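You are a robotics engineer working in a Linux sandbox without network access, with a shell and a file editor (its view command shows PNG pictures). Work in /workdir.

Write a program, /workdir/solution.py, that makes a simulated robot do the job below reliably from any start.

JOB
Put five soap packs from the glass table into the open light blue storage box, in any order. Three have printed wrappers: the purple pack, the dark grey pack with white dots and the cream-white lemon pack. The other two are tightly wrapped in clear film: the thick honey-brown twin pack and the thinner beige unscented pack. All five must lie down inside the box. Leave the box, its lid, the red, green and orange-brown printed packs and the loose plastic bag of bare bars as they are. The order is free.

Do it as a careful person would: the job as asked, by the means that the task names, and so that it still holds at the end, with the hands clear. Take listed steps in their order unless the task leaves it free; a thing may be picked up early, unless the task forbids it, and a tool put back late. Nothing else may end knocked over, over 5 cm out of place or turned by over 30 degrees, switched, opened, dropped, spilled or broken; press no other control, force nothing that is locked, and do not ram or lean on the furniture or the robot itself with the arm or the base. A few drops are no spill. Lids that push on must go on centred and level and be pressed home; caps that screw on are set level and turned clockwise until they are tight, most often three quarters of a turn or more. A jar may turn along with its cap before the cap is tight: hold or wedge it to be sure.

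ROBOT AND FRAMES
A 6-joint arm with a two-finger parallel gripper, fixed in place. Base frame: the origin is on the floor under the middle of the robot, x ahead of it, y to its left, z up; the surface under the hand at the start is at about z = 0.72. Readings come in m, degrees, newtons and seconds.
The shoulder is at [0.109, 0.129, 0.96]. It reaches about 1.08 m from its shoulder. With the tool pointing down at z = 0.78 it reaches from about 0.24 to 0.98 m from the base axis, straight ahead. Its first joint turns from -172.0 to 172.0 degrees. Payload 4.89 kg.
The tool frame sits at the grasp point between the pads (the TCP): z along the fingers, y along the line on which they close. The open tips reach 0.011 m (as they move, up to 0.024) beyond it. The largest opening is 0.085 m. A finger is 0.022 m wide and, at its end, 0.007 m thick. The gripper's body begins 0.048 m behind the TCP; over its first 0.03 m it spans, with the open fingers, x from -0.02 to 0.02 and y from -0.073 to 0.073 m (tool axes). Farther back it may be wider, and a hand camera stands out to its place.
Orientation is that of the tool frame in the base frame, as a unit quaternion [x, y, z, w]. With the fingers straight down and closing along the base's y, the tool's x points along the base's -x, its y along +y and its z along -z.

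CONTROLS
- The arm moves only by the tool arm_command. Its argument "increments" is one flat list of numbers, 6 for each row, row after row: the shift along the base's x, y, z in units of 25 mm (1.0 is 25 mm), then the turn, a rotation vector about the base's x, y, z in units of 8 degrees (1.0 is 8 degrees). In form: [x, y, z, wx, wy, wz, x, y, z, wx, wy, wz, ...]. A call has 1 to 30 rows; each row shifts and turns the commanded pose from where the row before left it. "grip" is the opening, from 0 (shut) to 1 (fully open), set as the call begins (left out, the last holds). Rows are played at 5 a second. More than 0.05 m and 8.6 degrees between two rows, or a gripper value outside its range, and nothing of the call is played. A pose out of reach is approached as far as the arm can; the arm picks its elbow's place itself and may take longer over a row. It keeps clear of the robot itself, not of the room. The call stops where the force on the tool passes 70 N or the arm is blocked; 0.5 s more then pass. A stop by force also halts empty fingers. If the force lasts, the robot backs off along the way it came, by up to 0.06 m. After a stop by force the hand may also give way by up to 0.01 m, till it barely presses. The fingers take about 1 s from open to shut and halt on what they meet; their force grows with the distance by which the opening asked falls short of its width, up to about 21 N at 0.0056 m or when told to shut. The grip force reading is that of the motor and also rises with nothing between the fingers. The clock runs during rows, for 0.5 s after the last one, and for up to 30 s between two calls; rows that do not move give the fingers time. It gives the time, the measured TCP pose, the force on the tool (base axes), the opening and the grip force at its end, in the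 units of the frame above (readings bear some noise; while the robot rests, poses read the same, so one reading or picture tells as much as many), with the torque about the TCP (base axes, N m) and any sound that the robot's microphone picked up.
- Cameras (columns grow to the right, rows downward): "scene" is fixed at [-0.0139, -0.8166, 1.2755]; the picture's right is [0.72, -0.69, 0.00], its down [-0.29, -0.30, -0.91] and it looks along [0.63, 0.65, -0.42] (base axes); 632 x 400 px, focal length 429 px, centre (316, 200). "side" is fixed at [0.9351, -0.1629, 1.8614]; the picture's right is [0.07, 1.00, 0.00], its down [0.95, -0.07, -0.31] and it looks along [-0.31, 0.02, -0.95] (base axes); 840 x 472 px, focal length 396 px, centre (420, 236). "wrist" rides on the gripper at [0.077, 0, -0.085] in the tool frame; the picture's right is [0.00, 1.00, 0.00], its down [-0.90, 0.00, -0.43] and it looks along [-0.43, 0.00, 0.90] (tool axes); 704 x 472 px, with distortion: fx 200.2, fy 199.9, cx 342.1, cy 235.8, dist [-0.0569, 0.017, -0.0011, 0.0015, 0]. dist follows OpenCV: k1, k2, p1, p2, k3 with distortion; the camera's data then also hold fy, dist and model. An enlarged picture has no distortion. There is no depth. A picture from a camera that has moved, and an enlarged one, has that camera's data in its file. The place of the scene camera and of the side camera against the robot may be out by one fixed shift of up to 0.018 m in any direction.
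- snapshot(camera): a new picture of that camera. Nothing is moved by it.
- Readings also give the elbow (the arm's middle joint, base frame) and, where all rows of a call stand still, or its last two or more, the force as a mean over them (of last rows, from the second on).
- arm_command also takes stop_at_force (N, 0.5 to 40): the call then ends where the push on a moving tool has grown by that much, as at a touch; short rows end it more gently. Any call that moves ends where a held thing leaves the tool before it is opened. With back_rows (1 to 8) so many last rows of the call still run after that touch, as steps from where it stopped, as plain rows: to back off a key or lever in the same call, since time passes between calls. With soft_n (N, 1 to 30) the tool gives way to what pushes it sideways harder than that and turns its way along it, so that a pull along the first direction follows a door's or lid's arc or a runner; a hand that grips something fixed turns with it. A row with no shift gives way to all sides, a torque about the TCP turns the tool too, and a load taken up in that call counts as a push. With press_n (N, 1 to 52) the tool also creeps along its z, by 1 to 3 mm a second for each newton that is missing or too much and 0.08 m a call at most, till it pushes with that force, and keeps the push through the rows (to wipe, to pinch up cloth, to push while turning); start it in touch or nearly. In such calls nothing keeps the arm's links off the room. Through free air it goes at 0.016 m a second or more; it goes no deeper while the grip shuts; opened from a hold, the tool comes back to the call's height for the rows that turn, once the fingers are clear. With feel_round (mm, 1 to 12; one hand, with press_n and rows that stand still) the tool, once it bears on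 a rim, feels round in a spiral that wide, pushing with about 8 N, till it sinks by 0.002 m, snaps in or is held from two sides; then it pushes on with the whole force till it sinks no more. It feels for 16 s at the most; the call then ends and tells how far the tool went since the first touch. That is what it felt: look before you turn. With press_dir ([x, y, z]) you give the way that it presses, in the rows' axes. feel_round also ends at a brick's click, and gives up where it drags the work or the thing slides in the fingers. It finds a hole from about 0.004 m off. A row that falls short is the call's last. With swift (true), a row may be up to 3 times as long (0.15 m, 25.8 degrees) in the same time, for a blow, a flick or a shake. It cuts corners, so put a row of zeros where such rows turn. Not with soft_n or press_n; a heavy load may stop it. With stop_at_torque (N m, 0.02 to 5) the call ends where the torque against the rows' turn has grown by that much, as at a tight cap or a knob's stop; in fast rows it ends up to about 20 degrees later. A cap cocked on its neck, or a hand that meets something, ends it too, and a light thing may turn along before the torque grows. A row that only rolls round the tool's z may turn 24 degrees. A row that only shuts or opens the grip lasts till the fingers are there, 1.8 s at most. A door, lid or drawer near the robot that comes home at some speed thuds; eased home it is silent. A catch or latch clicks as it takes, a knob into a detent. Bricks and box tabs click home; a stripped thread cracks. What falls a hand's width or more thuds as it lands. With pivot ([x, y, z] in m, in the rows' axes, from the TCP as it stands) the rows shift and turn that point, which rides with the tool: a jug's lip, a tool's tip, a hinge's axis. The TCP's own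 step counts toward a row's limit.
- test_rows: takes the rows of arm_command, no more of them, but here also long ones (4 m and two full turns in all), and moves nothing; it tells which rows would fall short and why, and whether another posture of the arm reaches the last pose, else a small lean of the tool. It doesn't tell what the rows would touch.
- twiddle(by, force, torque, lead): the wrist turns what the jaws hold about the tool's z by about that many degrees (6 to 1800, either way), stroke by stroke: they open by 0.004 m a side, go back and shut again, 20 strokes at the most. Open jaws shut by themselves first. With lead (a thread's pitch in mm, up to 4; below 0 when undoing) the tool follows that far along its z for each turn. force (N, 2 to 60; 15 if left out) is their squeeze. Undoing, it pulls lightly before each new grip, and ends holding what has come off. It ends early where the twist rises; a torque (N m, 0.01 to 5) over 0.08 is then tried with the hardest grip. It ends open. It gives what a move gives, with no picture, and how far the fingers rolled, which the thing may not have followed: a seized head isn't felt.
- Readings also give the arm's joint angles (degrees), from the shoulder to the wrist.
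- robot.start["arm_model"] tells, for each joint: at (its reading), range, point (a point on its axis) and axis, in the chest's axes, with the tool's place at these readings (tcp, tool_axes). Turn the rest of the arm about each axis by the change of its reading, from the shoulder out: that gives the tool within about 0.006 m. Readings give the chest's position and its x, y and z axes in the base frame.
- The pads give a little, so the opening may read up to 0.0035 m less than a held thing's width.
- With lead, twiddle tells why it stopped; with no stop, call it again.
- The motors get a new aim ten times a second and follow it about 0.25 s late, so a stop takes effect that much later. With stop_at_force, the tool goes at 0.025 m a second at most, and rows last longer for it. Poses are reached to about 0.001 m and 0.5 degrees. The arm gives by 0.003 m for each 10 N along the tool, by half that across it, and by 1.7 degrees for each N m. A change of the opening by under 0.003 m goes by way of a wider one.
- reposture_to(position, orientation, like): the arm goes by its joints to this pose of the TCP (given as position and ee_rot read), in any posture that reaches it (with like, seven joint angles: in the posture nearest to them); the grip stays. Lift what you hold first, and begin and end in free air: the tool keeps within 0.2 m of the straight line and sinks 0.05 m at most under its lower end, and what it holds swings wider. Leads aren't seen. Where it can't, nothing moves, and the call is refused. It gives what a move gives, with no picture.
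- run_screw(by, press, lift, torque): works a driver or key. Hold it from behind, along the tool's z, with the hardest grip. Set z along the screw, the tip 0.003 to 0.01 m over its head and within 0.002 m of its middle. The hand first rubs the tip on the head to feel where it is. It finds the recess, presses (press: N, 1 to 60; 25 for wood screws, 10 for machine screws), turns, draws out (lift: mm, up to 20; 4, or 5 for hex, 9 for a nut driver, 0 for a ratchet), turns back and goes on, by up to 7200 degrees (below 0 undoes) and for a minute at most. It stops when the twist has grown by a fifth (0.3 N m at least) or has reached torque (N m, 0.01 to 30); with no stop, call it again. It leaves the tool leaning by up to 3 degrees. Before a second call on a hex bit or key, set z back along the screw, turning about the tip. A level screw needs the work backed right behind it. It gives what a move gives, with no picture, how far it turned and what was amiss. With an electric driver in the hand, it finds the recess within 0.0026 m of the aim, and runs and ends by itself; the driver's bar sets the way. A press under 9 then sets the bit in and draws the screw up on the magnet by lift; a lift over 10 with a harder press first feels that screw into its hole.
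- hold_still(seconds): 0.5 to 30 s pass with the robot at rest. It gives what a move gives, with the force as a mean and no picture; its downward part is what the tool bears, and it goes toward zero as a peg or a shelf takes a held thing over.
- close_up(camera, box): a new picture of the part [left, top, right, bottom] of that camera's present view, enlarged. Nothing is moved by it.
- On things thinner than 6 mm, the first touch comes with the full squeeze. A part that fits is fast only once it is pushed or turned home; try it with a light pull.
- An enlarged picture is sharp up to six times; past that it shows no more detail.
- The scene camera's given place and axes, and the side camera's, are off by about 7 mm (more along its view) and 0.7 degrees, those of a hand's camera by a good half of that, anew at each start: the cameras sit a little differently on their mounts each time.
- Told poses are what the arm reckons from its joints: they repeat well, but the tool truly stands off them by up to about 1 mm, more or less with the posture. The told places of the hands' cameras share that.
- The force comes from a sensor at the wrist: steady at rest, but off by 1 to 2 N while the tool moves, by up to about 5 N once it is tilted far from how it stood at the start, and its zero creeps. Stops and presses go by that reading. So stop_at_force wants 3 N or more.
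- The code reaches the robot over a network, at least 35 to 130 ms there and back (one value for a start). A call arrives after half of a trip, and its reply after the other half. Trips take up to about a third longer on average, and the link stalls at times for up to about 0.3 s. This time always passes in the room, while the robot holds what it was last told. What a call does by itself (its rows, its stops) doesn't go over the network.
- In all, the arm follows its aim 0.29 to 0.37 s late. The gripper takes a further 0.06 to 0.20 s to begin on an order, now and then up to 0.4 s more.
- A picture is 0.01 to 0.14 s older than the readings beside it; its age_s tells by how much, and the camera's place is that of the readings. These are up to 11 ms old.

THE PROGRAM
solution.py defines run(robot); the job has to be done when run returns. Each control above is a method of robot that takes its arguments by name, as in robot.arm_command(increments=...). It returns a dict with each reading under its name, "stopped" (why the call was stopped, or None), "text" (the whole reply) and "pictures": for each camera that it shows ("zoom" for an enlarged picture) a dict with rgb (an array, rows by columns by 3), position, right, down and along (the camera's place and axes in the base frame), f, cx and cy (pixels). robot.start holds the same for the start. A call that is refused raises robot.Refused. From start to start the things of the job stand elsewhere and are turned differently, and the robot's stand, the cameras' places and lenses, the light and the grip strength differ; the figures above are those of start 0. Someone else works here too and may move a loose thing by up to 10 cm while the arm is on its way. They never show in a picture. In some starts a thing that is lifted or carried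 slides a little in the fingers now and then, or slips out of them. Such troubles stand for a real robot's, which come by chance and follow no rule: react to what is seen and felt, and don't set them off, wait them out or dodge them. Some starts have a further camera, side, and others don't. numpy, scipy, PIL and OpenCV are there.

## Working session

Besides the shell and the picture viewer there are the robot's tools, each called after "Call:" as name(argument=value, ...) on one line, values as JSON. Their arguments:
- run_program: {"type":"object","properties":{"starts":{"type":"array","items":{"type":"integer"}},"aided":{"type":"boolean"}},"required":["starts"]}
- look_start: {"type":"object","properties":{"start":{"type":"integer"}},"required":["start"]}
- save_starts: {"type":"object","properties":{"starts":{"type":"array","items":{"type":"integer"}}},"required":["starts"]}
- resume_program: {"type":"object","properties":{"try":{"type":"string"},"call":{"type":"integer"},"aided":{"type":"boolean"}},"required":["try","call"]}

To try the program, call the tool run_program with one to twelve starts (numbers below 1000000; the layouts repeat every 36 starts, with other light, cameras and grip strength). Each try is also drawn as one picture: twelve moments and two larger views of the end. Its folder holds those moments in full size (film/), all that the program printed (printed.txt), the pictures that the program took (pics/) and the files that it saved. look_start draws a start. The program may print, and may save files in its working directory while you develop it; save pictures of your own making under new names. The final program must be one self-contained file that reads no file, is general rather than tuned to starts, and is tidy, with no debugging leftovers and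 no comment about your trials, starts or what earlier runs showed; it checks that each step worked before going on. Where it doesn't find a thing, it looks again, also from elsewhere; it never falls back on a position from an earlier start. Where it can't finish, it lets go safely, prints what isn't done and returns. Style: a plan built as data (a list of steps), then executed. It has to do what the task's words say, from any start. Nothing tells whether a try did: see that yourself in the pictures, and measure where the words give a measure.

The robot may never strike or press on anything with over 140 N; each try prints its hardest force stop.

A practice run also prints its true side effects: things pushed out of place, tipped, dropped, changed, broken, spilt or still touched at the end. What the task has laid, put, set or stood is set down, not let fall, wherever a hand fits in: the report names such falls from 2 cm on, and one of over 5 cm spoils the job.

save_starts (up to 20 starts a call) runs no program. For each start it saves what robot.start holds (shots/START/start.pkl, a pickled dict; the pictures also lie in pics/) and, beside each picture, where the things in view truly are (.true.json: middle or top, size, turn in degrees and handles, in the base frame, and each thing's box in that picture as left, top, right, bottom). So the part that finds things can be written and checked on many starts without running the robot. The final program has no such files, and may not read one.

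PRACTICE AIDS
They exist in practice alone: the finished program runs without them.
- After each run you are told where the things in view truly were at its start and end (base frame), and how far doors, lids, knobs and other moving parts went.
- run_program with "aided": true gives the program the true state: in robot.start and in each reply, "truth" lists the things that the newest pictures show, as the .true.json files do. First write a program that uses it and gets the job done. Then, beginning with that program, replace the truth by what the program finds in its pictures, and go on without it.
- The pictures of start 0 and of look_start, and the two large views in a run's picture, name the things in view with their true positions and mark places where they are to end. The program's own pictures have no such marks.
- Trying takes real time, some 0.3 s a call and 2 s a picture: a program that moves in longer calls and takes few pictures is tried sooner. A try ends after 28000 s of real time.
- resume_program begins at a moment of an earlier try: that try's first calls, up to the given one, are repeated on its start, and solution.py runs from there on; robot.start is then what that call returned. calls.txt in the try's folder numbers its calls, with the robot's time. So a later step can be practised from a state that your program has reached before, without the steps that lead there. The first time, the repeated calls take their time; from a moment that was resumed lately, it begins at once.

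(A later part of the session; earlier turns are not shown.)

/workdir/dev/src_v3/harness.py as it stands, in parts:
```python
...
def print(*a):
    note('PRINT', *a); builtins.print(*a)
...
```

Call:
run_program(starts=[2016,2017,2018,2019,2020,2021,2022,2023,2024,2025,2026,2027])

```text
start 2016: the program ran to its end; ended at 288 s after 142 calls; force stops 0; side effects: none; picture: runs/016_start2016/film.png
truly, at the start (base frame, m): twin soap pack middle [0.579, -0.454, 0.751], turned 91.0 degrees; storage box middle [0.903, -0.18, 0.795], turned -65.0 degrees; soap pack middle [0.644, 0.168, 0.735], turned 111.0 degrees; soap pack middle [0.346, -0.076, 0.736], turned 68.0 degrees; soap pack middle [0.553, -0.28, 0.737], turned -21.0 degrees; soap pack middle [0.409, -0.456, 0.734], turned -169.0 degrees
truly, at the end (base frame, m): twin soap pack middle [0.876, -0.125, 0.789], turned 25.0 degrees; storage box middle [0.903, -0.18, 0.795], turned -65.0 degrees; soap pack middle [0.902, -0.178, 0.738], turned 25.0 degrees; soap pack middle [0.917, -0.207, 0.807], turned -155.0 degrees; soap pack middle [0.916, -0.206, 0.773], turned 25.0 degrees; soap pack middle [0.878, -0.126, 0.834], turned -155.0 degrees; blue box left latch middle [0.837, -0.039, 0.831], turned to 168.0 degrees (shut 0.0, open 168.0); soap pack middle [0.729, -0.084, 0.742], turned -77.0 degrees; soap pack middle [0.648, -0.138, 0.737], turned -66.0 degrees; soap pack middle [0.745, -0.225, 0.737], turned -89.0 degrees; soap pack middle [0.676, -0.255, 0.735], turned -86.0 degrees; soap pack middle [0.871, -0.111, 0.74], turned 24.0 degrees
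truly, parts that move: blue box left latch turns from 0 (shut) to 168 (open) degrees: 168 at the start, 168 to 168 on the way, 168 at the end; blue box right latch turns from 0 (shut) to 168 (open) degrees: 168 at the start, 168 to 168 on the way, 168 at the end; lid carry handle turns from 0 (shut) to 90 (open) degrees: -0 at the start, -0 to -0 on the way, -0 at the end
All five packs lie in the box.

start 2017: the program ran to its end; ended at 311 s after 160 calls; force stops 0; side effects: none; picture: runs/016_start2017/film.png
truly, at the start (base frame, m): twin soap pack middle [0.63, -0.51, 0.751], turned 94.0 degrees; storage box middle [1.003, -0.23, 0.795], turned -65.0 degrees; soap pack middle [0.845, 0.15, 0.735], turned 25.0 degrees; soap pack middle [0.404, -0.083, 0.736], turned -133.0 degrees; soap pack middle [0.683, -0.268, 0.737], turned 91.0 degrees; soap pack middle [0.442, -0.493, 0.734], turned -171.0 degrees
truly, at the end (base frame, m): twin soap pack middle [0.977, -0.177, 0.789], turned 25.0 degrees; storage box middle [1.003, -0.23, 0.795], turned -65.0 degrees; soap pack middle [1.002, -0.23, 0.738], turned 26.0 degrees; soap pack middle [1.015, -0.257, 0.806], turned -155.0 degrees; soap pack middle [1.016, -0.257, 0.773], turned 26.0 degrees; soap pack middle [0.979, -0.177, 0.834], turned -155.0 degrees; soap pack middle [0.748, -0.188, 0.737], turned -66.0 degrees; blue box left latch middle [0.937, -0.089, 0.831], turned to 168.0 degrees (shut 0.0, open 168.0); soap pack middle [0.829, -0.134, 0.742], turned -77.0 degrees; soap pack middle [0.776, -0.305, 0.735], turned -86.0 degrees; soap pack middle [0.845, -0.275, 0.737], turned -89.0 degrees
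truly, parts that move: blue box right latch turns from 0 (shut) to 168 (open) degrees: 168 at the start, 168 to 168 on the way, 168 at the end; blue box left latch turns from 0 (shut) to 168 (open) degrees: 168 at the start, 168 to 168 on the way, 168 at the end; lid carry handle turns from 0 (shut) to 90 (open) degrees: -0 at the start, -0 to -0 on the way, -0 at the end
Trouble: the lemon pack slipped out of the fingers.
All five packs lie in the box.

start 2018: the program ran to its end; ended at 364 s after 192 calls; force stops 0; side effects: none; picture: runs/016_start2018/film.png
truly, at the start (base frame, m): twin soap pack middle [0.456, -0.492, 0.751], turned 175.0 degrees; storage box middle [0.953, -0.23, 0.795], turned -65.0 degrees; soap pack middle [0.686, 0.128, 0.735], turned 1.0 degrees; soap pack middle [0.395, -0.087, 0.736], turned 39.0 degrees; soap pack middle [0.496, -0.199, 0.737], turned 0.0 degrees; soap pack middle [0.601, -0.648, 0.735], turned 158.0 degrees
truly, at the end (base frame, m): twin soap pack middle [0.927, -0.176, 0.789], turned -155.0 degrees; storage box middle [0.953, -0.23, 0.795], turned -65.0 degrees; soap pack middle [0.95, -0.229, 0.738], turned -155.0 degrees; soap pack middle [0.964, -0.257, 0.806], turned 25.0 degrees; soap pack middle [0.969, -0.256, 0.773], turned 25.0 degrees; soap pack middle [0.929, -0.177, 0.834], turned -155.0 degrees; blue box left latch middle [0.887, -0.089, 0.831], turned to 168.0 degrees (shut 0.0, open 168.0); soap pack middle [0.698, -0.188, 0.737], turned -66.0 degrees; soap pack middle [0.779, -0.133, 0.742], turned -77.0 degrees; soap pack middle [0.726, -0.305, 0.735], turned -86.0 degrees; soap pack middle [0.795, -0.275, 0.737], turned -89.0 degrees; soap pack middle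 [0.921, -0.161, 0.74], turned 24.0 degrees
truly, parts that move: blue box left latch turns from 0 (shut) to 168 (open) degrees: 168 at the start, 168 to 168 on the way, 168 at the end; blue box right latch turns from 0 (shut) to 168 (open) degrees: 168 at the start, 168 to 168 on the way, 168 at the end; lid carry handle turns from 0 (shut) to 90 (open) degrees: -0 at the start, -0 to -0 on the way, -0 at the end
Trouble: the beige pack slipped out of the fingers.
Trouble: the grey pack slipped out of the fingers.
Trouble: the grey pack slipped out of the fingers.
All five packs lie in the box.

start 2019: the program ran to its end; ended at 302 s after 147 calls; force stops 0; side effects: none; picture: runs/016_start2019/film.png
truly, at the start (base frame, m): twin soap pack middle [0.692, -0.537, 0.751], turned -97.0 degrees; storage box middle [1.003, -0.18, 0.795], turned -65.0 degrees; soap pack middle [0.826, 0.091, 0.735], turned 115.0 degrees; soap pack middle [0.635, -0.058, 0.736], turned 79.0 degrees; soap pack middle [0.683, -0.217, 0.737], turned 91.0 degrees; soap pack middle [0.527, -0.586, 0.734], turned 87.0 degrees
truly, at the end (base frame, m): twin soap pack middle [0.976, -0.123, 0.789], turned -155.0 degrees; storage box middle [1.003, -0.18, 0.795], turned -65.0 degrees; soap pack middle [1.003, -0.179, 0.738], turned 25.0 degrees; soap pack middle [1.015, -0.208, 0.807], turned 25.0 degrees; soap pack middle [1.016, -0.205, 0.773], turned 25.0 degrees; soap pack middle [0.978, -0.128, 0.834], turned 25.0 degrees; soap pack middle [0.748, -0.138, 0.737], turned -66.0 degrees; blue box left latch middle [0.937, -0.039, 0.831], turned to 168.0 degrees (shut 0.0, open 168.0); soap pack middle [0.829, -0.083, 0.742], turned -77.0 degrees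; soap pack middle [0.776, -0.255, 0.735], turned -86.0 degrees; soap pack middle [0.845, -0.225, 0.737], turned -89.0 degrees
truly, parts that move: blue box left latch turns from 0 (shut) to 168 (open) degrees: 168 at the start, 168 to 168 on the way, 168 at the end; blue box right latch turns from 0 (shut) to 168 (open) degrees: 168 at the start, 168 to 168 on the way, 168 at the end; lid carry handle turns from 0 (shut) to 90 (open) degrees: -0 at the start, -0 to -0 on the way, -0 at the end
All five packs lie in the box.

start 2020: the program ran to its end; ended at 369 s after 188 calls; force stops 0; side effects: none; picture: runs/016_start2020/film.png
truly, at the start (base frame, m): twin soap pack middle [0.391, -0.258, 0.751], turned 135.0 degrees; storage box middle [0.865, -0.553, 0.795], turned -110.0 degrees; soap pack middle [0.721, -0.012, 0.735], turned -176.0 degrees; soap pack middle [0.499, -0.015, 0.736], turned 34.0 degrees; soap pack middle [0.612, -0.354, 0.737], turned 46.0 degrees; soap pack middle [0.309, -0.367, 0.734], turned 61.0 degrees
truly, at the end (base frame, m): twin soap pack middle [0.886, -0.496, 0.789], turned 160.0 degrees; storage box middle [0.865, -0.553, 0.795], turned -110.0 degrees; soap pack middle [0.863, -0.555, 0.738], turned 160.0 degrees; soap pack middle [0.855, -0.58, 0.807], turned -20.0 degrees; soap pack middle [0.855, -0.58, 0.773], turned -20.0 degrees; soap pack middle [0.883, -0.497, 0.834], turned -20.0 degrees; soap pack middle [0.714, -0.343, 0.737], turned -111.0 degrees; soap pack middle [0.652, -0.446, 0.735], turned -131.0 degrees; soap pack middle [0.81, -0.362, 0.742], turned -122.0 degrees; soap pack middle [0.721, -0.474, 0.737], turned -134.0 degrees; blue box left latch middle [0.918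, -0.407, 0.831], turned to 168.0 degrees (shut 0.0, open 168.0)
truly, parts that move: blue box left latch turns from 0 (shut) to 168 (open) degrees: 168 at the start, 168 to 168 on the way, 168 at the end; lid carry handle turns from 0 (shut) to 90 (open) degrees: -0 at the start, -0 to -0 on the way, -0 at the end; blue box right latch turns from 0 (shut) to 168 (open) degrees: 168 at the start, 168 to 168 on the way, 168 at the end
Trouble: the lemon pack is no longer where it was measured.
Trouble: the lemon pack slipped out of the fingers.
Trouble: the grey pack slipped out of the fingers.
All five packs lie in the box.

start 2021: the program ran to its end; ended at 285 s after 145 calls; force stops 0; side effects: none; picture: runs/016_start2021/film.png
truly, at the start (base frame, m): twin soap pack middle [0.731, -0.387, 0.751], turned -23.0 degrees; storage box middle [1.003, -0.18, 0.795], turned -65.0 degrees; soap pack middle [0.822, 0.226, 0.735], turned 176.0 degrees; soap pack middle [0.484, -0.231, 0.736], turned 132.0 degrees; soap pack middle [0.683, -0.217, 0.737], turned 91.0 degrees; soap pack middle [0.491, -0.445, 0.734], turned -121.0 degrees
truly, at the end (base frame, m): twin soap pack middle [0.98, -0.127, 0.789], turned 25.0 degrees; storage box middle [1.003, -0.18, 0.795], turned -65.0 degrees; soap pack middle [1.001, -0.18, 0.738], turned 25.0 degrees; soap pack middle [1.015, -0.206, 0.806], turned 25.0 degrees; soap pack middle [1.017, -0.206, 0.773], turned 26.0 degrees; soap pack middle [0.978, -0.127, 0.834], turned -155.0 degrees; soap pack middle [0.748, -0.138, 0.737], turned -66.0 degrees; blue box left latch middle [0.937, -0.039, 0.831], turned to 168.0 degrees (shut 0.0, open 168.0); soap pack middle [0.829, -0.083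, 0.742], turned -77.0 degrees; soap pack middle [0.776, -0.255, 0.735], turned -86.0 degrees; soap pack middle [0.845, -0.225, 0.737], turned -89.0 degrees
truly, parts that move: blue box left latch turns from 0 (shut) to 168 (open) degrees: 168 at the start, 168 to 168 on the way, 168 at the end; lid carry handle turns from 0 (shut) to 90 (open) degrees: -0 at the start, -0 to -0 on the way, -0 at the end
All five packs lie in the box.

start 2022: the program ran to its end; ended at 316 s after 168 calls; force stops 0; side effects: none; picture: runs/016_start2022/film.png
truly, at the start (base frame, m): twin soap pack middle [0.572, -0.451, 0.751], turned 104.0 degrees; storage box middle [0.903, -0.23, 0.795], turned -65.0 degrees; soap pack middle [0.467, -0.204, 0.735], turned 73.0 degrees; soap pack middle [0.315, -0.161, 0.736], turned 29.0 degrees; soap pack middle [0.583, -0.267, 0.737], turned 91.0 degrees; soap pack middle [0.332, -0.343, 0.734], turned -136.0 degrees
truly, at the end (base frame, m): twin soap pack middle [0.875, -0.174, 0.789], turned 25.0 degrees; storage box middle [0.903, -0.23, 0.795], turned -65.0 degrees; soap pack middle [0.902, -0.229, 0.738], turned 25.0 degrees; soap pack middle [0.919, -0.255, 0.806], turned -155.0 degrees; soap pack middle [0.915, -0.256, 0.773], turned 25.0 degrees; soap pack middle [0.877, -0.176, 0.834], turned -155.0 degrees; blue box left latch middle [0.837, -0.089, 0.831], turned to 168.0 degrees (shut 0.0, open 168.0); soap pack middle [0.729, -0.133, 0.742], turned -77.0 degrees; soap pack middle [0.648, -0.188, 0.737], turned -66.0 degrees; soap pack middle [0.745, -0.275, 0.737], turned -89.0 degrees; soap pack middle [0.676, -0.305, 0.735], turned -86.0 degrees; soap pack middle [0.871, -0.161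, 0.74], turned 24.0 degrees
truly, parts that move: blue box left latch turns from 0 (shut) to 168 (open) degrees: 168 at the start, 168 to 168 on the way, 168 at the end; lid carry handle turns from 0 (shut) to 90 (open) degrees: -0 at the start, -0 to -0 on the way, -0 at the end; blue box right latch turns from 0 (shut) to 168 (open) degrees: 168 at the start, 168 to 168 on the way, 168 at the end
Trouble: the beige pack is no longer where it was measured.
Trouble: the purple pack slipped out of the fingers.
All five packs lie in the box.

start 2023: the program ran to its end; ended at 288 s after 148 calls; force stops 0; side effects: none; picture: runs/016_start2023/film.png
truly, at the start (base frame, m): twin soap pack middle [0.698, -0.389, 0.751], turned -153.0 degrees; storage box middle [1.003, -0.18, 0.795], turned -65.0 degrees; soap pack middle [0.544, -0.047, 0.735], turned 168.0 degrees; soap pack middle [0.4, -0.166, 0.736], turned 6.0 degrees; soap pack middle [0.683, -0.218, 0.737], turned 91.0 degrees; soap pack middle [0.455, -0.319, 0.734], turned -40.0 degrees; soap pack middle [0.748, -0.138, 0.737], turned -66.0 degrees; soap pack middle [0.776, -0.255, 0.735], turned -86.0 degrees
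truly, at the end (base frame, m): twin soap pack middle [0.977, -0.128, 0.789], turned -155.0 degrees; storage box middle [1.003, -0.18, 0.795], turned -65.0 degrees; soap pack middle [1.002, -0.18, 0.738], turned 25.0 degrees; soap pack middle [1.016, -0.208, 0.807], turned 25.0 degrees; soap pack middle [1.015, -0.206, 0.773], turned 26.0 degrees; soap pack middle [0.977, -0.127, 0.834], turned 25.0 degrees; soap pack middle [0.748, -0.138, 0.737], turned -66.0 degrees; blue box left latch middle [0.937, -0.039, 0.831], turned to 168.0 degrees (shut 0.0, open 168.0); soap pack middle [0.829, -0.084, 0.742], turned -77.0 degrees; soap pack middle [0.776, -0.255, 0.735], turned -86.0 degrees; soap pack middle [0.845, -0.225, 0.737], turned -89.0 degrees
truly, parts that move: blue box left latch turns from 0 (shut) to 168 (open) degrees: 168 at the start, 168 to 168 on the way, 168 at the end; blue box right latch turns from 0 (shut) to 168 (open) degrees: 168 at the start, 168 to 168 on the way, 168 at the end; lid carry handle turns from 0 (shut) to 90 (open) degrees: -0 at the start, -0 to -0 on the way, -0 at the end
All five packs lie in the box.

start 2024: the program ran to its end; ended at 316 s after 163 calls; force stops 0; side effects: none; picture: runs/016_start2024/film.png
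truly, at the start (base frame, m): twin soap pack middle [0.649, -0.391, 0.751], turned -10.0 degrees; storage box middle [0.953, -0.18, 0.795], turned -65.0 degrees; soap pack middle [0.44, -0.031, 0.735], turned 12.0 degrees; soap pack middle [0.373, -0.241, 0.736], turned -56.0 degrees; soap pack middle [0.613, -0.267, 0.737], turned 175.0 degrees; soap pack middle [0.382, -0.501, 0.734], turned -145.0 degrees
truly, at the end (base frame, m): twin soap pack middle [0.928, -0.126, 0.789], turned 25.0 degrees; storage box middle [0.953, -0.18, 0.795], turned -65.0 degrees; soap pack middle [0.954, -0.18, 0.738], turned 25.0 degrees; soap pack middle [0.968, -0.206, 0.806], turned -155.0 degrees; soap pack middle [0.966, -0.207, 0.773], turned -155.0 degrees; soap pack middle [0.929, -0.128, 0.834], turned -155.0 degrees; blue box left latch middle [0.887, -0.039, 0.831], turned to 168.0 degrees (shut 0.0, open 168.0); soap pack middle [0.698, -0.138, 0.737], turned -66.0 degrees; soap pack middle [0.779, -0.083, 0.742], turned -77.0 degrees; soap pack middle [0.726, -0.255, 0.735], turned -86.0 degrees; soap pack middle [0.795, -0.225, 0.737], turned -89.0 degrees; soap pack middle [0.922, -0.112, 0.74], turned 24.0 degrees
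truly, parts that move: blue box left latch turns from 0 (shut) to 168 (open) degrees: 168 at the start, 168 to 168 on the way, 168 at the end; blue box right latch turns from 0 (shut) to 168 (open) degrees: 168 at the start, 168 to 168 on the way, 168 at the end; lid carry handle turns from 0 (shut) to 90 (open) degrees: -0 at the start, -0 to -0 on the way, -0 at the end
Trouble: the twin pack is no longer where it was measured.
Trouble: the purple pack slipped out of the fingers.
All five packs lie in the box.

start 2025: the program ran to its end; ended at 312 s after 168 calls; force stops 0; side effects: none; picture: runs/016_start2025/film.png
truly, at the start (base frame, m): twin soap pack middle [0.492, -0.464, 0.751], turned -7.0 degrees; storage box middle [0.953, -0.23, 0.795], turned -65.0 degrees; soap pack middle [0.761, 0.158, 0.735], turned -106.0 degrees; soap pack middle [0.412, -0.132, 0.736], turned -61.0 degrees; soap pack middle [0.603, -0.343, 0.737], turned -175.0 degrees; soap pack middle [0.341, -0.544, 0.734], turned 65.0 degrees
truly, at the end (base frame, m): twin soap pack middle [0.927, -0.173, 0.789], turned 25.0 degrees; storage box middle [0.953, -0.23, 0.795], turned -65.0 degrees; soap pack middle [0.952, -0.229, 0.738], turned -155.0 degrees; soap pack middle [0.965, -0.256, 0.806], turned -155.0 degrees; soap pack middle [0.965, -0.257, 0.773], turned -155.0 degrees; soap pack middle [0.929, -0.176, 0.834], turned 25.0 degrees; blue box left latch middle [0.887, -0.089, 0.831], turned to 168.0 degrees (shut 0.0, open 168.0); soap pack middle [0.698, -0.188, 0.737], turned -66.0 degrees; soap pack middle [0.779, -0.134, 0.742], turned -77.0 degrees; soap pack middle [0.726, -0.305, 0.735], turned -86.0 degrees; soap pack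 middle [0.795, -0.275, 0.737], turned -89.0 degrees; soap pack middle [0.922, -0.162, 0.74], turned 24.0 degrees
truly, parts that move: blue box left latch turns from 0 (shut) to 168 (open) degrees: 168 at the start, 168 to 168 on the way, 168 at the end; lid carry handle turns from 0 (shut) to 90 (open) degrees: -0 at the start, -0 to -0 on the way, -0 at the end
Trouble: the purple pack slipped out of the fingers.
Trouble: the purple pack slipped out of the fingers.
All five packs lie in the box.

start 2026: the program ran to its end; ended at 286 s after 142 calls; force stops 0; side effects: none; picture: runs/016_start2026/film.png
truly, at the start (base frame, m): twin soap pack middle [0.62, -0.449, 0.751], turned -176.0 degrees; storage box middle [0.903, -0.23, 0.795], turned -65.0 degrees; soap pack middle [0.74, 0.089, 0.735], turned -178.0 degrees; soap pack middle [0.308, -0.143, 0.736], turned -106.0 degrees; soap pack middle [0.441, -0.234, 0.737], turned 178.0 degrees; soap pack middle [0.303, -0.306, 0.734], turned 150.0 degrees
truly, at the end (base frame, m): twin soap pack middle [0.876, -0.176, 0.789], turned -155.0 degrees; storage box middle [0.903, -0.23, 0.795], turned -65.0 degrees; soap pack middle [0.903, -0.23, 0.738], turned 25.0 degrees; soap pack middle [0.917, -0.257, 0.806], turned -155.0 degrees; soap pack middle [0.916, -0.258, 0.773], turned -155.0 degrees; soap pack middle [0.878, -0.179, 0.834], turned -155.0 degrees; blue box left latch middle [0.837, -0.089, 0.831], turned to 168.0 degrees (shut 0.0, open 168.0); soap pack middle [0.729, -0.134, 0.742], turned -77.0 degrees; soap pack middle [0.648, -0.188, 0.737], turned -66.0 degrees; soap pack middle [0.745, -0.275, 0.737], turned -89.0 degrees; soap pack middle [0.676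, -0.305, 0.735], turned -86.0 degrees; soap pack middle [0.871, -0.16, 0.74], turned 24.0 degrees
truly, parts that move: blue box left latch turns from 0 (shut) to 168 (open) degrees: 168 at the start, 168 to 168 on the way, 168 at the end; blue box right latch turns from 0 (shut) to 168 (open) degrees: 168 at the start, 168 to 168 on the way, 168 at the end; lid carry handle turns from 0 (shut) to 90 (open) degrees: -0 at the start, -0 to -0 on the way, -0 at the end
All five packs lie in the box.

start 2027: the program ran to its end; ended at 288 s after 148 calls; force stops 0; side effects: none; picture: runs/016_start2027/film.png
truly, at the start (base frame, m): twin soap pack middle [0.637, -0.351, 0.751], turned -124.0 degrees; storage box middle [0.953, -0.18, 0.795], turned -65.0 degrees; soap pack middle [0.435, 0.072, 0.735], turned -35.0 degrees; soap pack middle [0.5, -0.118, 0.736], turned -128.0 degrees; soap pack middle [0.633, -0.217, 0.737], turned 91.0 degrees; soap pack middle [0.409, -0.558, 0.734], turned -74.0 degrees
truly, at the end (base frame, m): twin soap pack middle [0.927, -0.125, 0.789], turned -155.0 degrees; storage box middle [0.953, -0.18, 0.795], turned -65.0 degrees; soap pack middle [0.952, -0.18, 0.738], turned -155.0 degrees; soap pack middle [0.966, -0.209, 0.807], turned -155.0 degrees; soap pack middle [0.964, -0.207, 0.773], turned 25.0 degrees; soap pack middle [0.927, -0.128, 0.834], turned -154.0 degrees; blue box left latch middle [0.887, -0.039, 0.831], turned to 168.0 degrees (shut 0.0, open 168.0); soap pack middle [0.698, -0.138, 0.737], turned -66.0 degrees; soap pack middle [0.779, -0.083, 0.742], turned -77.0 degrees; soap pack middle [0.726, -0.255, 0.735], turned -86.0 degrees; soap pack middle [0.795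, -0.225, 0.737], turned -89.0 degrees; soap pack middle [0.922, -0.113, 0.74], turned 25.0 degrees
truly, parts that move: blue box left latch turns from 0 (shut) to 168 (open) degrees: 168 at the start, 168 to 168 on the way, 168 at the end; lid carry handle turns from 0 (shut) to 90 (open) degrees: -0 at the start, -0 to -0 on the way, -0 at the end
Trouble: the beige pack is no longer where it was measured.
All five packs lie in the box.
```

Call:
run_program(starts=[50032,50033,50034,50035,50036,50037,50038,50039,50016,50017,50018,50019])

```text
start 50032: the program ran to its end; ended at 358 s after 177 calls; force stops 0; side effects: none; picture: runs/017_start50032/film.png
truly, at the start (base frame, m): twin soap pack middle [0.674, -0.447, 0.751], turned 90.0 degrees; storage box middle [1.003, -0.23, 0.795], turned -65.0 degrees; soap pack middle [0.826, 0.079, 0.735], turned 138.0 degrees; soap pack middle [0.518, -0.108, 0.736], turned 71.0 degrees; soap pack middle [0.561, -0.262, 0.737], turned -176.0 degrees; soap pack middle [0.425, -0.501, 0.734], turned -161.0 degrees
truly, at the end (base frame, m): twin soap pack middle [0.98, -0.179, 0.789], turned 26.0 degrees; storage box middle [1.003, -0.23, 0.795], turned -65.0 degrees; soap pack middle [1.004, -0.231, 0.738], turned 25.0 degrees; soap pack middle [1.013, -0.26, 0.807], turned 25.0 degrees; soap pack middle [1.017, -0.257, 0.774], turned -155.0 degrees; soap pack middle [0.978, -0.178, 0.834], turned -154.0 degrees; soap pack middle [0.748, -0.188, 0.737], turned -66.0 degrees; blue box left latch middle [0.937, -0.089, 0.831], turned to 168.0 degrees (shut 0.0, open 168.0); soap pack middle [0.829, -0.133, 0.742], turned -77.0 degrees; soap pack middle [0.776, -0.305, 0.735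], turned -86.0 degrees; soap pack middle [0.845, -0.275, 0.737], turned -89.0 degrees
truly, parts that move: blue box right latch turns from 0 (shut) to 168 (open) degrees: 168 at the start, 168 to 168 on the way, 168 at the end; blue box left latch turns from 0 (shut) to 168 (open) degrees: 168 at the start, 168 to 168 on the way, 168 at the end; lid carry handle turns from 0 (shut) to 90 (open) degrees: -0 at the start, -0 to -0 on the way, -0 at the end
Trouble: the beige pack slipped out of the fingers.
Trouble: the purple pack slipped out of the fingers.
All five packs lie in the box.

start 50033: the program ran to its end; ended at 273 s after 145 calls; force stops 0; side effects: none; picture: runs/017_start50033/film.png
truly, at the start (base frame, m): twin soap pack middle [0.724, -0.433, 0.751], turned 174.0 degrees; storage box middle [1.003, -0.23, 0.795], turned -65.0 degrees; soap pack middle [0.784, 0.161, 0.735], turned -83.0 degrees; soap pack middle [0.489, -0.11, 0.736], turned -129.0 degrees; soap pack middle [0.683, -0.267, 0.737], turned 91.0 degrees; soap pack middle [0.649, -0.62, 0.735], turned -158.0 degrees
truly, at the end (base frame, m): twin soap pack middle [0.977, -0.179, 0.789], turned -155.0 degrees; storage box middle [1.003, -0.23, 0.795], turned -65.0 degrees; soap pack middle [1.003, -0.231, 0.738], turned -155.0 degrees; soap pack middle [1.015, -0.257, 0.806], turned -155.0 degrees; soap pack middle [1.017, -0.257, 0.773], turned 26.0 degrees; soap pack middle [0.977, -0.178, 0.834], turned -155.0 degrees; soap pack middle [0.748, -0.188, 0.737], turned -66.0 degrees; blue box left latch middle [0.937, -0.089, 0.831], turned to 168.0 degrees (shut 0.0, open 168.0); soap pack middle [0.829, -0.133, 0.742], turned -77.0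 degrees; soap pack middle [0.776, -0.305, 0.735], turned -86.0 degrees; soap pack middle [0.845, -0.275, 0.737], turned -89.0 degrees
truly, parts that move: blue box left latch turns from 0 (shut) to 168 (open) degrees: 168 at the start, 168 to 168 on the way, 168 at the end; blue box right latch turns from 0 (shut) to 168 (open) degrees: 168 at the start, 168 to 168 on the way, 168 at the end; lid carry handle turns from 0 (shut) to 90 (open) degrees: -0 at the start, -0 to -0 on the way, -0 at the end
All five packs lie in the box.

start 50034: the program ran to its end; ended at 267 s after 142 calls; force stops 0; side effects: none; picture: runs/017_start50034/film.png
truly, at the start (base frame, m): twin soap pack middle [0.622, -0.451, 0.751], turned -47.0 degrees; storage box middle [0.953, -0.23, 0.795], turned -65.0 degrees; soap pack middle [0.503, 0.053, 0.735], turned 108.0 degrees; soap pack middle [0.488, -0.313, 0.736], turned 82.0 degrees; soap pack middle [0.633, -0.268, 0.737], turned 91.0 degrees; soap pack middle [0.468, -0.561, 0.734], turned 159.0 degrees
truly, at the end (base frame, m): twin soap pack middle [0.926, -0.175, 0.789], turned -155.0 degrees; storage box middle [0.953, -0.23, 0.795], turned -65.0 degrees; soap pack middle [0.953, -0.23, 0.738], turned 26.0 degrees; soap pack middle [0.964, -0.257, 0.806], turned 25.0 degrees; soap pack middle [0.965, -0.257, 0.773], turned 25.0 degrees; soap pack middle [0.928, -0.177, 0.834], turned -155.0 degrees; blue box left latch middle [0.887, -0.089, 0.831], turned to 168.0 degrees (shut 0.0, open 168.0); soap pack middle [0.698, -0.188, 0.737], turned -66.0 degrees; soap pack middle [0.779, -0.134, 0.742], turned -77.0 degrees; soap pack middle [0.726, -0.305, 0.735], turned -86.0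 degrees; soap pack middle [0.795, -0.275, 0.737], turned -89.0 degrees; soap pack middle [0.922, -0.164, 0.74], turned 24.0 degrees
truly, parts that move: blue box left latch turns from 0 (shut) to 168 (open) degrees: 168 at the start, 168 to 168 on the way, 168 at the end; blue box right latch turns from 0 (shut) to 168 (open) degrees: 168 at the start, 168 to 168 on the way, 168 at the end; lid carry handle turns from 0 (shut) to 90 (open) degrees: -0 at the start, -0 to -0 on the way, -0 at the end
All five packs lie in the box.

start 50035: the program ran to its end; ended at 272 s after 140 calls; force stops 0; side effects: none; picture: runs/017_start50035/film.png
truly, at the start (base frame, m): twin soap pack middle [0.602, -0.303, 0.751], turned -169.0 degrees; storage box middle [0.953, -0.18, 0.795], turned -65.0 degrees; soap pack middle [0.694, 0.141, 0.735], turned -148.0 degrees; soap pack middle [0.383, -0.352, 0.736], turned -153.0 degrees; soap pack middle [0.608, 0.01, 0.737], turned 155.0 degrees; soap pack middle [0.62, -0.502, 0.734], turned -102.0 degrees
truly, at the end (base frame, m): twin soap pack middle [0.928, -0.125, 0.789], turned -155.0 degrees; storage box middle [0.953, -0.18, 0.795], turned -65.0 degrees; soap pack middle [0.953, -0.18, 0.738], turned -155.0 degrees; soap pack middle [0.966, -0.207, 0.806], turned -155.0 degrees; soap pack middle [0.966, -0.207, 0.773], turned 25.0 degrees; soap pack middle [0.928, -0.128, 0.834], turned -155.0 degrees; blue box left latch middle [0.887, -0.039, 0.831], turned to 168.0 degrees (shut 0.0, open 168.0); soap pack middle [0.698, -0.138, 0.737], turned -66.0 degrees; soap pack middle [0.779, -0.083, 0.742], turned -77.0 degrees; soap pack middle [0.726, -0.255, 0.735], turned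 -86.0 degrees; soap pack middle [0.795, -0.225, 0.737], turned -89.0 degrees; soap pack middle [0.922, -0.113, 0.74], turned 25.0 degrees
truly, parts that move: blue box right latch turns from 0 (shut) to 168 (open) degrees: 168 at the start, 168 to 168 on the way, 168 at the end; blue box left latch turns from 0 (shut) to 168 (open) degrees: 168 at the start, 168 to 168 on the way, 168 at the end; lid carry handle turns from 0 (shut) to 90 (open) degrees: -0 at the start, -0 to -0 on the way, -0 at the end
All five packs lie in the box.

start 50036: the program ran to its end; ended at 315 s after 151 calls; force stops 0; side effects: none; picture: runs/017_start50036/film.png
truly, at the start (base frame, m): twin soap pack middle [0.676, -0.454, 0.751], turned 103.0 degrees; storage box middle [1.003, -0.23, 0.795], turned -65.0 degrees; soap pack middle [0.755, 0.118, 0.735], turned -98.0 degrees; soap pack middle [0.432, -0.322, 0.736], turned -14.0 degrees; soap pack middle [0.646, -0.274, 0.737], turned -89.0 degrees; soap pack middle [0.534, -0.622, 0.734], turned 160.0 degrees
truly, at the end (base frame, m): twin soap pack middle [0.979, -0.179, 0.789], turned 24.0 degrees; storage box middle [1.003, -0.23, 0.795], turned -65.0 degrees; soap pack middle [1.004, -0.229, 0.738], turned -155.0 degrees; soap pack middle [1.013, -0.258, 0.806], turned 26.0 degrees; soap pack middle [1.018, -0.255, 0.773], turned -155.0 degrees; soap pack middle [0.978, -0.177, 0.834], turned -156.0 degrees; soap pack middle [0.748, -0.188, 0.737], turned -66.0 degrees; blue box left latch middle [0.937, -0.089, 0.831], turned to 168.0 degrees (shut 0.0, open 168.0); soap pack middle [0.829, -0.133, 0.742], turned -77.0 degrees; soap pack middle [0.776, -0.305, 0.735], turned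 -86.0 degrees; soap pack middle [0.845, -0.275, 0.737], turned -89.0 degrees
truly, parts that move: blue box left latch turns from 0 (shut) to 168 (open) degrees: 168 at the start, 168 to 168 on the way, 168 at the end; lid carry handle turns from 0 (shut) to 90 (open) degrees: -0 at the start, -0 to -0 on the way, -0 at the end; blue box right latch turns from 0 (shut) to 168 (open) degrees: 168 at the start, 168 to 168 on the way, 168 at the end
All five packs lie in the box.

start 50037: the program ran to its end; ended at 1130 s after 471 calls; force stops 0; side effects: none; picture: runs/017_start50037/film.png
truly, at the start (base frame, m): twin soap pack middle [0.637, -0.401, 0.751], turned -124.0 degrees; storage box middle [0.953, -0.23, 0.795], turned -65.0 degrees; soap pack middle [0.815, 0.083, 0.735], turned -143.0 degrees; soap pack middle [0.455, -0.195, 0.736], turned -122.0 degrees; soap pack middle [0.633, -0.267, 0.737], turned 91.0 degrees; soap pack middle [0.533, -0.412, 0.735], turned 90.0 degrees
truly, at the end (base frame, m): twin soap pack middle [0.921, -0.164, 0.789], turned -155.0 degrees; storage box middle [0.953, -0.23, 0.795], turned -65.0 degrees; soap pack middle [0.951, -0.233, 0.79], turned -155.0 degrees; soap pack middle [0.943, -0.212, 0.752], turned -155.0 degrees; soap pack middle [0.967, -0.261, 0.758], turned 25.0 degrees; soap pack middle [0.92, -0.164, 0.834], turned 25.0 degrees; blue box left latch middle [0.887, -0.089, 0.831], turned to 168.0 degrees (shut 0.0, open 168.0); soap pack middle [0.698, -0.188, 0.737], turned -66.0 degrees; soap pack middle [0.779, -0.133, 0.742], turned -77.0 degrees; soap pack middle [0.726, -0.305, 0.735], turned -86.0 degrees; soap pack middle [0.795, -0.275, 0.737], turned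 -89.0 degrees; soap pack middle [0.92, -0.159, 0.74], turned 25.0 degrees
truly, parts that move: blue box left latch turns from 0 (shut) to 168 (open) degrees: 168 at the start, 168 to 168 on the way, 168 at the end; blue box right latch turns from 0 (shut) to 168 (open) degrees: 168 at the start, 168 to 168 on the way, 168 at the end; lid carry handle turns from 0 (shut) to 90 (open) degrees: -0 at the start, -0 to -0 on the way, -0 at the end
Trouble: the fingertips did not meet the lemon pack.
Trouble: the lemon pack is no longer where it was measured.
Trouble: the lemon pack is no longer where it was measured.
Trouble: the lemon pack is no longer where it was measured.
Trouble: the fingertips did not meet the lemon pack.
Trouble: the lemon pack is no longer where it was measured.
Trouble: the lemon pack is no longer where it was measured.
Trouble: the lemon pack is no longer where it was measured.
Trouble: the fingertips did not meet the lemon pack.
Trouble: the lemon pack is no longer where it was measured.
Step stow failed: the lemon pack could not be laid in the box.
All five packs lie in the box.

start 50038: the program ran to its end; ended at 286 s after 154 calls; force stops 0; side effects: none; picture: runs/017_start50038/film.png
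truly, at the start (base frame, m): twin soap pack middle [0.658, -0.435, 0.751], turned 22.0 degrees; storage box middle [0.953, -0.23, 0.795], turned -65.0 degrees; soap pack middle [0.498, 0.034, 0.735], turned 16.0 degrees; soap pack middle [0.43, -0.122, 0.736], turned 120.0 degrees; soap pack middle [0.451, -0.374, 0.737], turned -49.0 degrees; soap pack middle [0.51, -0.692, 0.735], turned 3.0 degrees
truly, at the end (base frame, m): twin soap pack middle [0.928, -0.174, 0.789], turned 25.0 degrees; storage box middle [0.953, -0.23, 0.795], turned -65.0 degrees; soap pack middle [0.952, -0.23, 0.738], turned 25.0 degrees; soap pack middle [0.967, -0.256, 0.806], turned 25.0 degrees; soap pack middle [0.964, -0.258, 0.773], turned -155.0 degrees; soap pack middle [0.928, -0.177, 0.834], turned 25.0 degrees; blue box left latch middle [0.887, -0.089, 0.831], turned to 168.0 degrees (shut 0.0, open 168.0); soap pack middle [0.698, -0.188, 0.737], turned -66.0 degrees; soap pack middle [0.779, -0.133, 0.742], turned -77.0 degrees; soap pack middle [0.726, -0.305, 0.735], turned -86.0 degrees; soap pack middle [0.795, -0.275, 0.737], turned -89.0 degrees; soap pack middle [0.921, -0.162, 0.74], turned 24.0 degrees
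truly, parts that move: blue box left latch turns from 0 (shut) to 168 (open) degrees: 168 at the start, 168 to 168 on the way, 168 at the end; blue box right latch turns from 0 (shut) to 168 (open) degrees: 168 at the start, 168 to 168 on the way, 168 at the end; lid carry handle turns from 0 (shut) to 90 (open) degrees: -0 at the start, -0 to -0 on the way, -0 at the end
Trouble: the purple pack is no longer where it was measured.
All five packs lie in the box.

start 50039: the program ran to its end; ended at 359 s after 197 calls; force stops 0; side effects: none; picture: runs/017_start50039/film.png
truly, at the start (base frame, m): twin soap pack middle [0.532, -0.401, 0.751], turned 37.0 degrees; storage box middle [1.003, -0.18, 0.795], turned -65.0 degrees; soap pack middle [0.78, 0.159, 0.735], turned -19.0 degrees; soap pack middle [0.564, 0.008, 0.736], turned -101.0 degrees; soap pack middle [0.683, -0.217, 0.737], turned 91.0 degrees; soap pack middle [0.671, -0.608, 0.734], turned -18.0 degrees
truly, at the end (base frame, m): twin soap pack middle [0.978, -0.127, 0.789], turned 25.0 degrees; storage box middle [1.003, -0.18, 0.795], turned -65.0 degrees; soap pack middle [1.001, -0.18, 0.738], turned -155.0 degrees; soap pack middle [1.016, -0.208, 0.807], turned -155.0 degrees; soap pack middle [1.015, -0.206, 0.773], turned 26.0 degrees; soap pack middle [0.978, -0.127, 0.834], turned 25.0 degrees; soap pack middle [0.748, -0.138, 0.737], turned -66.0 degrees; blue box left latch middle [0.937, -0.039, 0.831], turned to 168.0 degrees (shut 0.0, open 168.0); soap pack middle [0.829, -0.083, 0.742], turned -77.0 degrees; soap pack middle [0.776, -0.255, 0.735], turned -86.0 degrees; soap pack middle [0.845, -0.225, 0.737], turned -89.0 degrees
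truly, parts that move: blue box right latch turns from 0 (shut) to 168 (open) degrees: 168 at the start, 168 to 168 on the way, 168 at the end; blue box left latch turns from 0 (shut) to 168 (open) degrees: 168 at the start, 168 to 168 on the way, 168 at the end; lid carry handle turns from 0 (shut) to 90 (open) degrees: -0 at the start, -0 to -0 on the way, -0 at the end
Trouble: the lemon pack slipped out of the fingers.
Trouble: the twin pack slipped out of the fingers.
Trouble: the twin pack slipped out of the fingers.
Trouble: the grey pack slipped out of the fingers.
All five packs lie in the box.

start 50016: the program ran to its end; ended at 280 s after 141 calls; force stops 0; side effects: none; picture: runs/017_start50016/film.png
truly, at the start (base frame, m): twin soap pack middle [0.618, -0.414, 0.751], turned 5.0 degrees; storage box middle [0.903, -0.23, 0.795], turned -65.0 degrees; soap pack middle [0.757, 0.155, 0.735], turned -75.0 degrees; soap pack middle [0.439, -0.065, 0.736], turned -34.0 degrees; soap pack middle [0.343, -0.234, 0.737], turned -27.0 degrees; soap pack middle [0.476, -0.636, 0.735], turned -97.0 degrees; bare soap bar middle [0.711, -0.566, 0.764], turned -20.0 degrees; soap pack middle [0.676, -0.305, 0.735], turned -86.0 degrees
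truly, at the end (base frame, m): twin soap pack middle [0.875, -0.174, 0.789], turned 25.0 degrees; storage box middle [0.903, -0.23, 0.795], turned -65.0 degrees; soap pack middle [0.901, -0.229, 0.738], turned -155.0 degrees; soap pack middle [0.917, -0.257, 0.807], turned -155.0 degrees; soap pack middle [0.915, -0.257, 0.773], turned 25.0 degrees; soap pack middle [0.878, -0.178, 0.834], turned -155.0 degrees; blue box left latch middle [0.837, -0.089, 0.831], turned to 168.0 degrees (shut 0.0, open 168.0); soap pack middle [0.729, -0.134, 0.742], turned -77.0 degrees; soap pack middle [0.648, -0.188, 0.737], turned -66.0 degrees; soap pack middle [0.745, -0.275, 0.737], turned -89.0 degrees; soap pack middle [0.676, -0.305, 0.735], turned -86.0 degrees; soap pack middle [0.871, -0.162, 0.74], turned 24.0 degrees
truly, parts that move: blue box left latch turns from 0 (shut) to 168 (open) degrees: 168 at the start, 168 to 168 on the way, 168 at the end; lid carry handle turns from 0 (shut) to 90 (open) degrees: -0 at the start, -0 to -0 on the way, -0 at the end; blue box right latch turns from 0 (shut) to 168 (open) degrees: 168 at the start, 168 to 168 on the way, 168 at the end
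All five packs lie in the box.

start 50017: the program ran to its end; ended at 297 s after 157 calls; force stops 0; side effects: none; picture: runs/017_start50017/film.png
truly, at the start (base frame, m): twin soap pack middle [0.52, -0.418, 0.751], turned -98.0 degrees; storage box middle [1.003, -0.23, 0.795], turned -65.0 degrees; soap pack middle [0.503, -0.012, 0.735], turned 157.0 degrees; soap pack middle [0.548, -0.219, 0.736], turned -6.0 degrees; soap pack middle [0.683, -0.268, 0.737], turned 91.0 degrees; soap pack middle [0.557, -0.563, 0.735], turned -41.0 degrees
truly, at the end (base frame, m): twin soap pack middle [0.977, -0.18, 0.789], turned -155.0 degrees; storage box middle [1.003, -0.23, 0.795], turned -65.0 degrees; soap pack middle [1.003, -0.23, 0.738], turned 25.0 degrees; soap pack middle [1.013, -0.257, 0.806], turned 25.0 degrees; soap pack middle [1.016, -0.258, 0.773], turned 25.0 degrees; soap pack middle [0.979, -0.177, 0.834], turned 25.0 degrees; soap pack middle [0.748, -0.188, 0.737], turned -66.0 degrees; blue box left latch middle [0.937, -0.089, 0.831], turned to 168.0 degrees (shut 0.0, open 168.0); soap pack middle [0.829, -0.134, 0.742], turned -77.0 degrees; soap pack middle [0.776, -0.305, 0.735], turned -86.0 degrees; soap pack middle [0.845, -0.275, 0.737], turned -89.0 degrees
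truly, parts that move: blue box left latch turns from 0 (shut) to 168 (open) degrees: 168 at the start, 168 to 168 on the way, 168 at the end; blue box right latch turns from 0 (shut) to 168 (open) degrees: 168 at the start, 168 to 168 on the way, 168 at the end; lid carry handle turns from 0 (shut) to 90 (open) degrees: -0 at the start, -0 to -0 on the way, -0 at the end
Trouble: the twin pack is no longer where it was measured.
All five packs lie in the box.

start 50018: the program ran to its end; ended at 275 s after 144 calls; force stops 0; side effects: none; picture: runs/017_start50018/film.png
truly, at the start (base frame, m): twin soap pack middle [0.637, -0.351, 0.751], turned -124.0 degrees; storage box middle [0.953, -0.18, 0.795], turned -65.0 degrees; soap pack middle [0.647, 0.119, 0.735], turned 101.0 degrees; soap pack middle [0.504, -0.105, 0.736], turned 139.0 degrees; soap pack middle [0.633, -0.217, 0.737], turned 91.0 degrees; soap pack middle [0.583, -0.513, 0.735], turned -92.0 degrees
truly, at the end (base frame, m): twin soap pack middle [0.927, -0.126, 0.789], turned -155.0 degrees; storage box middle [0.953, -0.18, 0.795], turned -65.0 degrees; soap pack middle [0.95, -0.179, 0.738], turned 25.0 degrees; soap pack middle [0.964, -0.207, 0.806], turned 25.0 degrees; soap pack middle [0.963, -0.207, 0.773], turned 25.0 degrees; soap pack middle [0.927, -0.127, 0.834], turned -155.0 degrees; blue box left latch middle [0.887, -0.039, 0.831], turned to 168.0 degrees (shut 0.0, open 168.0); soap pack middle [0.698, -0.138, 0.737], turned -66.0 degrees; soap pack middle [0.779, -0.083, 0.742], turned -77.0 degrees; soap pack middle [0.726, -0.255, 0.735], turned -86.0 degrees; soap pack middle [0.795, -0.225, 0.737], turned -89.0 degrees; soap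 pack middle [0.921, -0.111, 0.74], turned 24.0 degrees
truly, parts that move: blue box left latch turns from 0 (shut) to 168 (open) degrees: 168 at the start, 168 to 168 on the way, 168 at the end; blue box right latch turns from 0 (shut) to 168 (open) degrees: 168 at the start, 168 to 168 on the way, 168 at the end; lid carry handle turns from 0 (shut) to 90 (open) degrees: -0 at the start, -0 to -0 on the way, -0 at the end
All five packs lie in the box.

start 50019: the program ran to its end; ended at 302 s after 152 calls; force stops 0; side effects: none; picture: runs/017_start50019/film.png
truly, at the start (base frame, m): twin soap pack middle [0.574, -0.408, 0.751], turned 73.0 degrees; storage box middle [0.903, -0.18, 0.795], turned -65.0 degrees; soap pack middle [0.791, 0.132, 0.735], turned -118.0 degrees; soap pack middle [0.33, -0.095, 0.736], turned 175.0 degrees; soap pack middle [0.583, -0.217, 0.737], turned 91.0 degrees; soap pack middle [0.305, -0.496, 0.734], turned 100.0 degrees
truly, at the end (base frame, m): twin soap pack middle [0.876, -0.125, 0.789], turned 24.0 degrees; storage box middle [0.903, -0.18, 0.795], turned -65.0 degrees; soap pack middle [0.902, -0.179, 0.738], turned -155.0 degrees; soap pack middle [0.918, -0.206, 0.806], turned 25.0 degrees; soap pack middle [0.915, -0.207, 0.773], turned 25.0 degrees; soap pack middle [0.877, -0.127, 0.834], turned 25.0 degrees; blue box left latch middle [0.837, -0.039, 0.831], turned to 168.0 degrees (shut 0.0, open 168.0); soap pack middle [0.729, -0.083, 0.742], turned -77.0 degrees; soap pack middle [0.648, -0.138, 0.737], turned -66.0 degrees; soap pack middle [0.745, -0.225, 0.737], turned -89.0 degrees; soap pack middle [0.676, -0.255, 0.735], turned -86.0 degrees; soap pack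 middle [0.871, -0.111, 0.74], turned 24.0 degrees
truly, parts that move: blue box left latch turns from 0 (shut) to 168 (open) degrees: 168 at the start, 168 to 168 on the way, 168 at the end; lid carry handle turns from 0 (shut) to 90 (open) degrees: -0 at the start, -0 to -0 on the way, -0 at the end; blue box right latch turns from 0 (shut) to 168 (open) degrees: 168 at the start, 168 to 168 on the way, 168 at the end
Trouble: the beige pack slipped out of the fingers.
All five packs lie in the box.
```

View /workdir/runs/017_start50037/film.png

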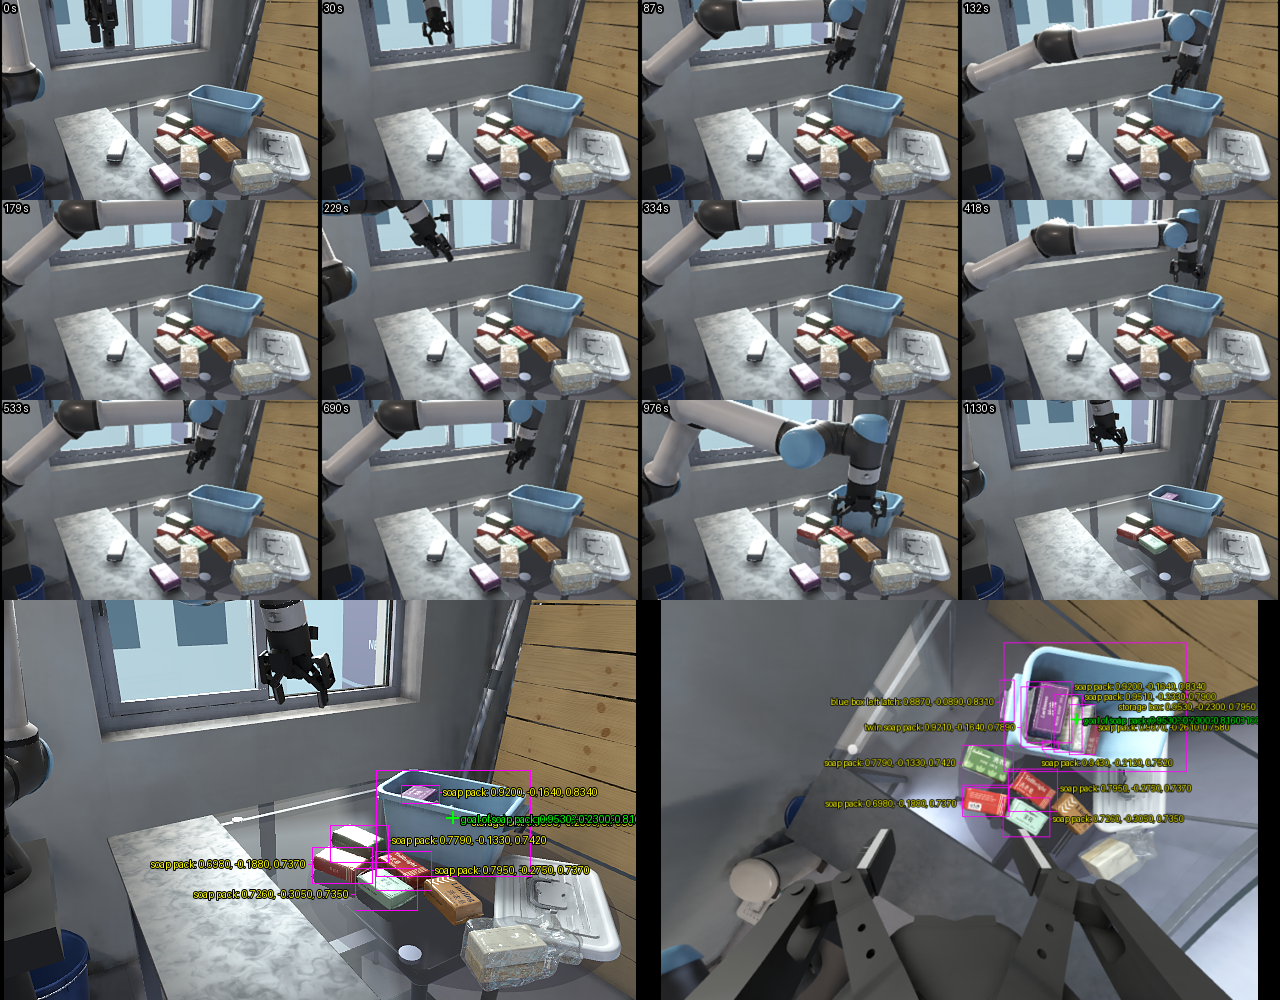

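```bash
cd /workdir/runs/017_start50037; ls pics | head -8; ls pics | wc -l; python - <<'E'
import cv2,glob,numpy as np
f=sorted(glob.glob('pics/*wrist.png')); print([x[5:8] for x in f[:30]])
ims=[cv2.resize(cv2.imread(f[i]),None,fx=.66,fy=.66,interpolation=cv2.INTER_AREA) for i in (3,4,10,11,12,13)]
cv2.imwrite('/workdir/dev/a.png',np.vstack([np.hstack(ims[:3]),np.hstack(ims[3:])]))
E
```

```text
000_scene.json
000_scene.png
000_side.json
000_side.png
000_wrist.json
000_wrist.png
002_wrist.json
002_wrist.png
364
['000', '002', '006', '008', '011', '013', '016', '019', '023', '026', '028', '031', '034', '037', '041', '044', '046', '048', '059', '061', '064', '066', '069', '071', '074', '076', '080', '082', '084', '087']
```

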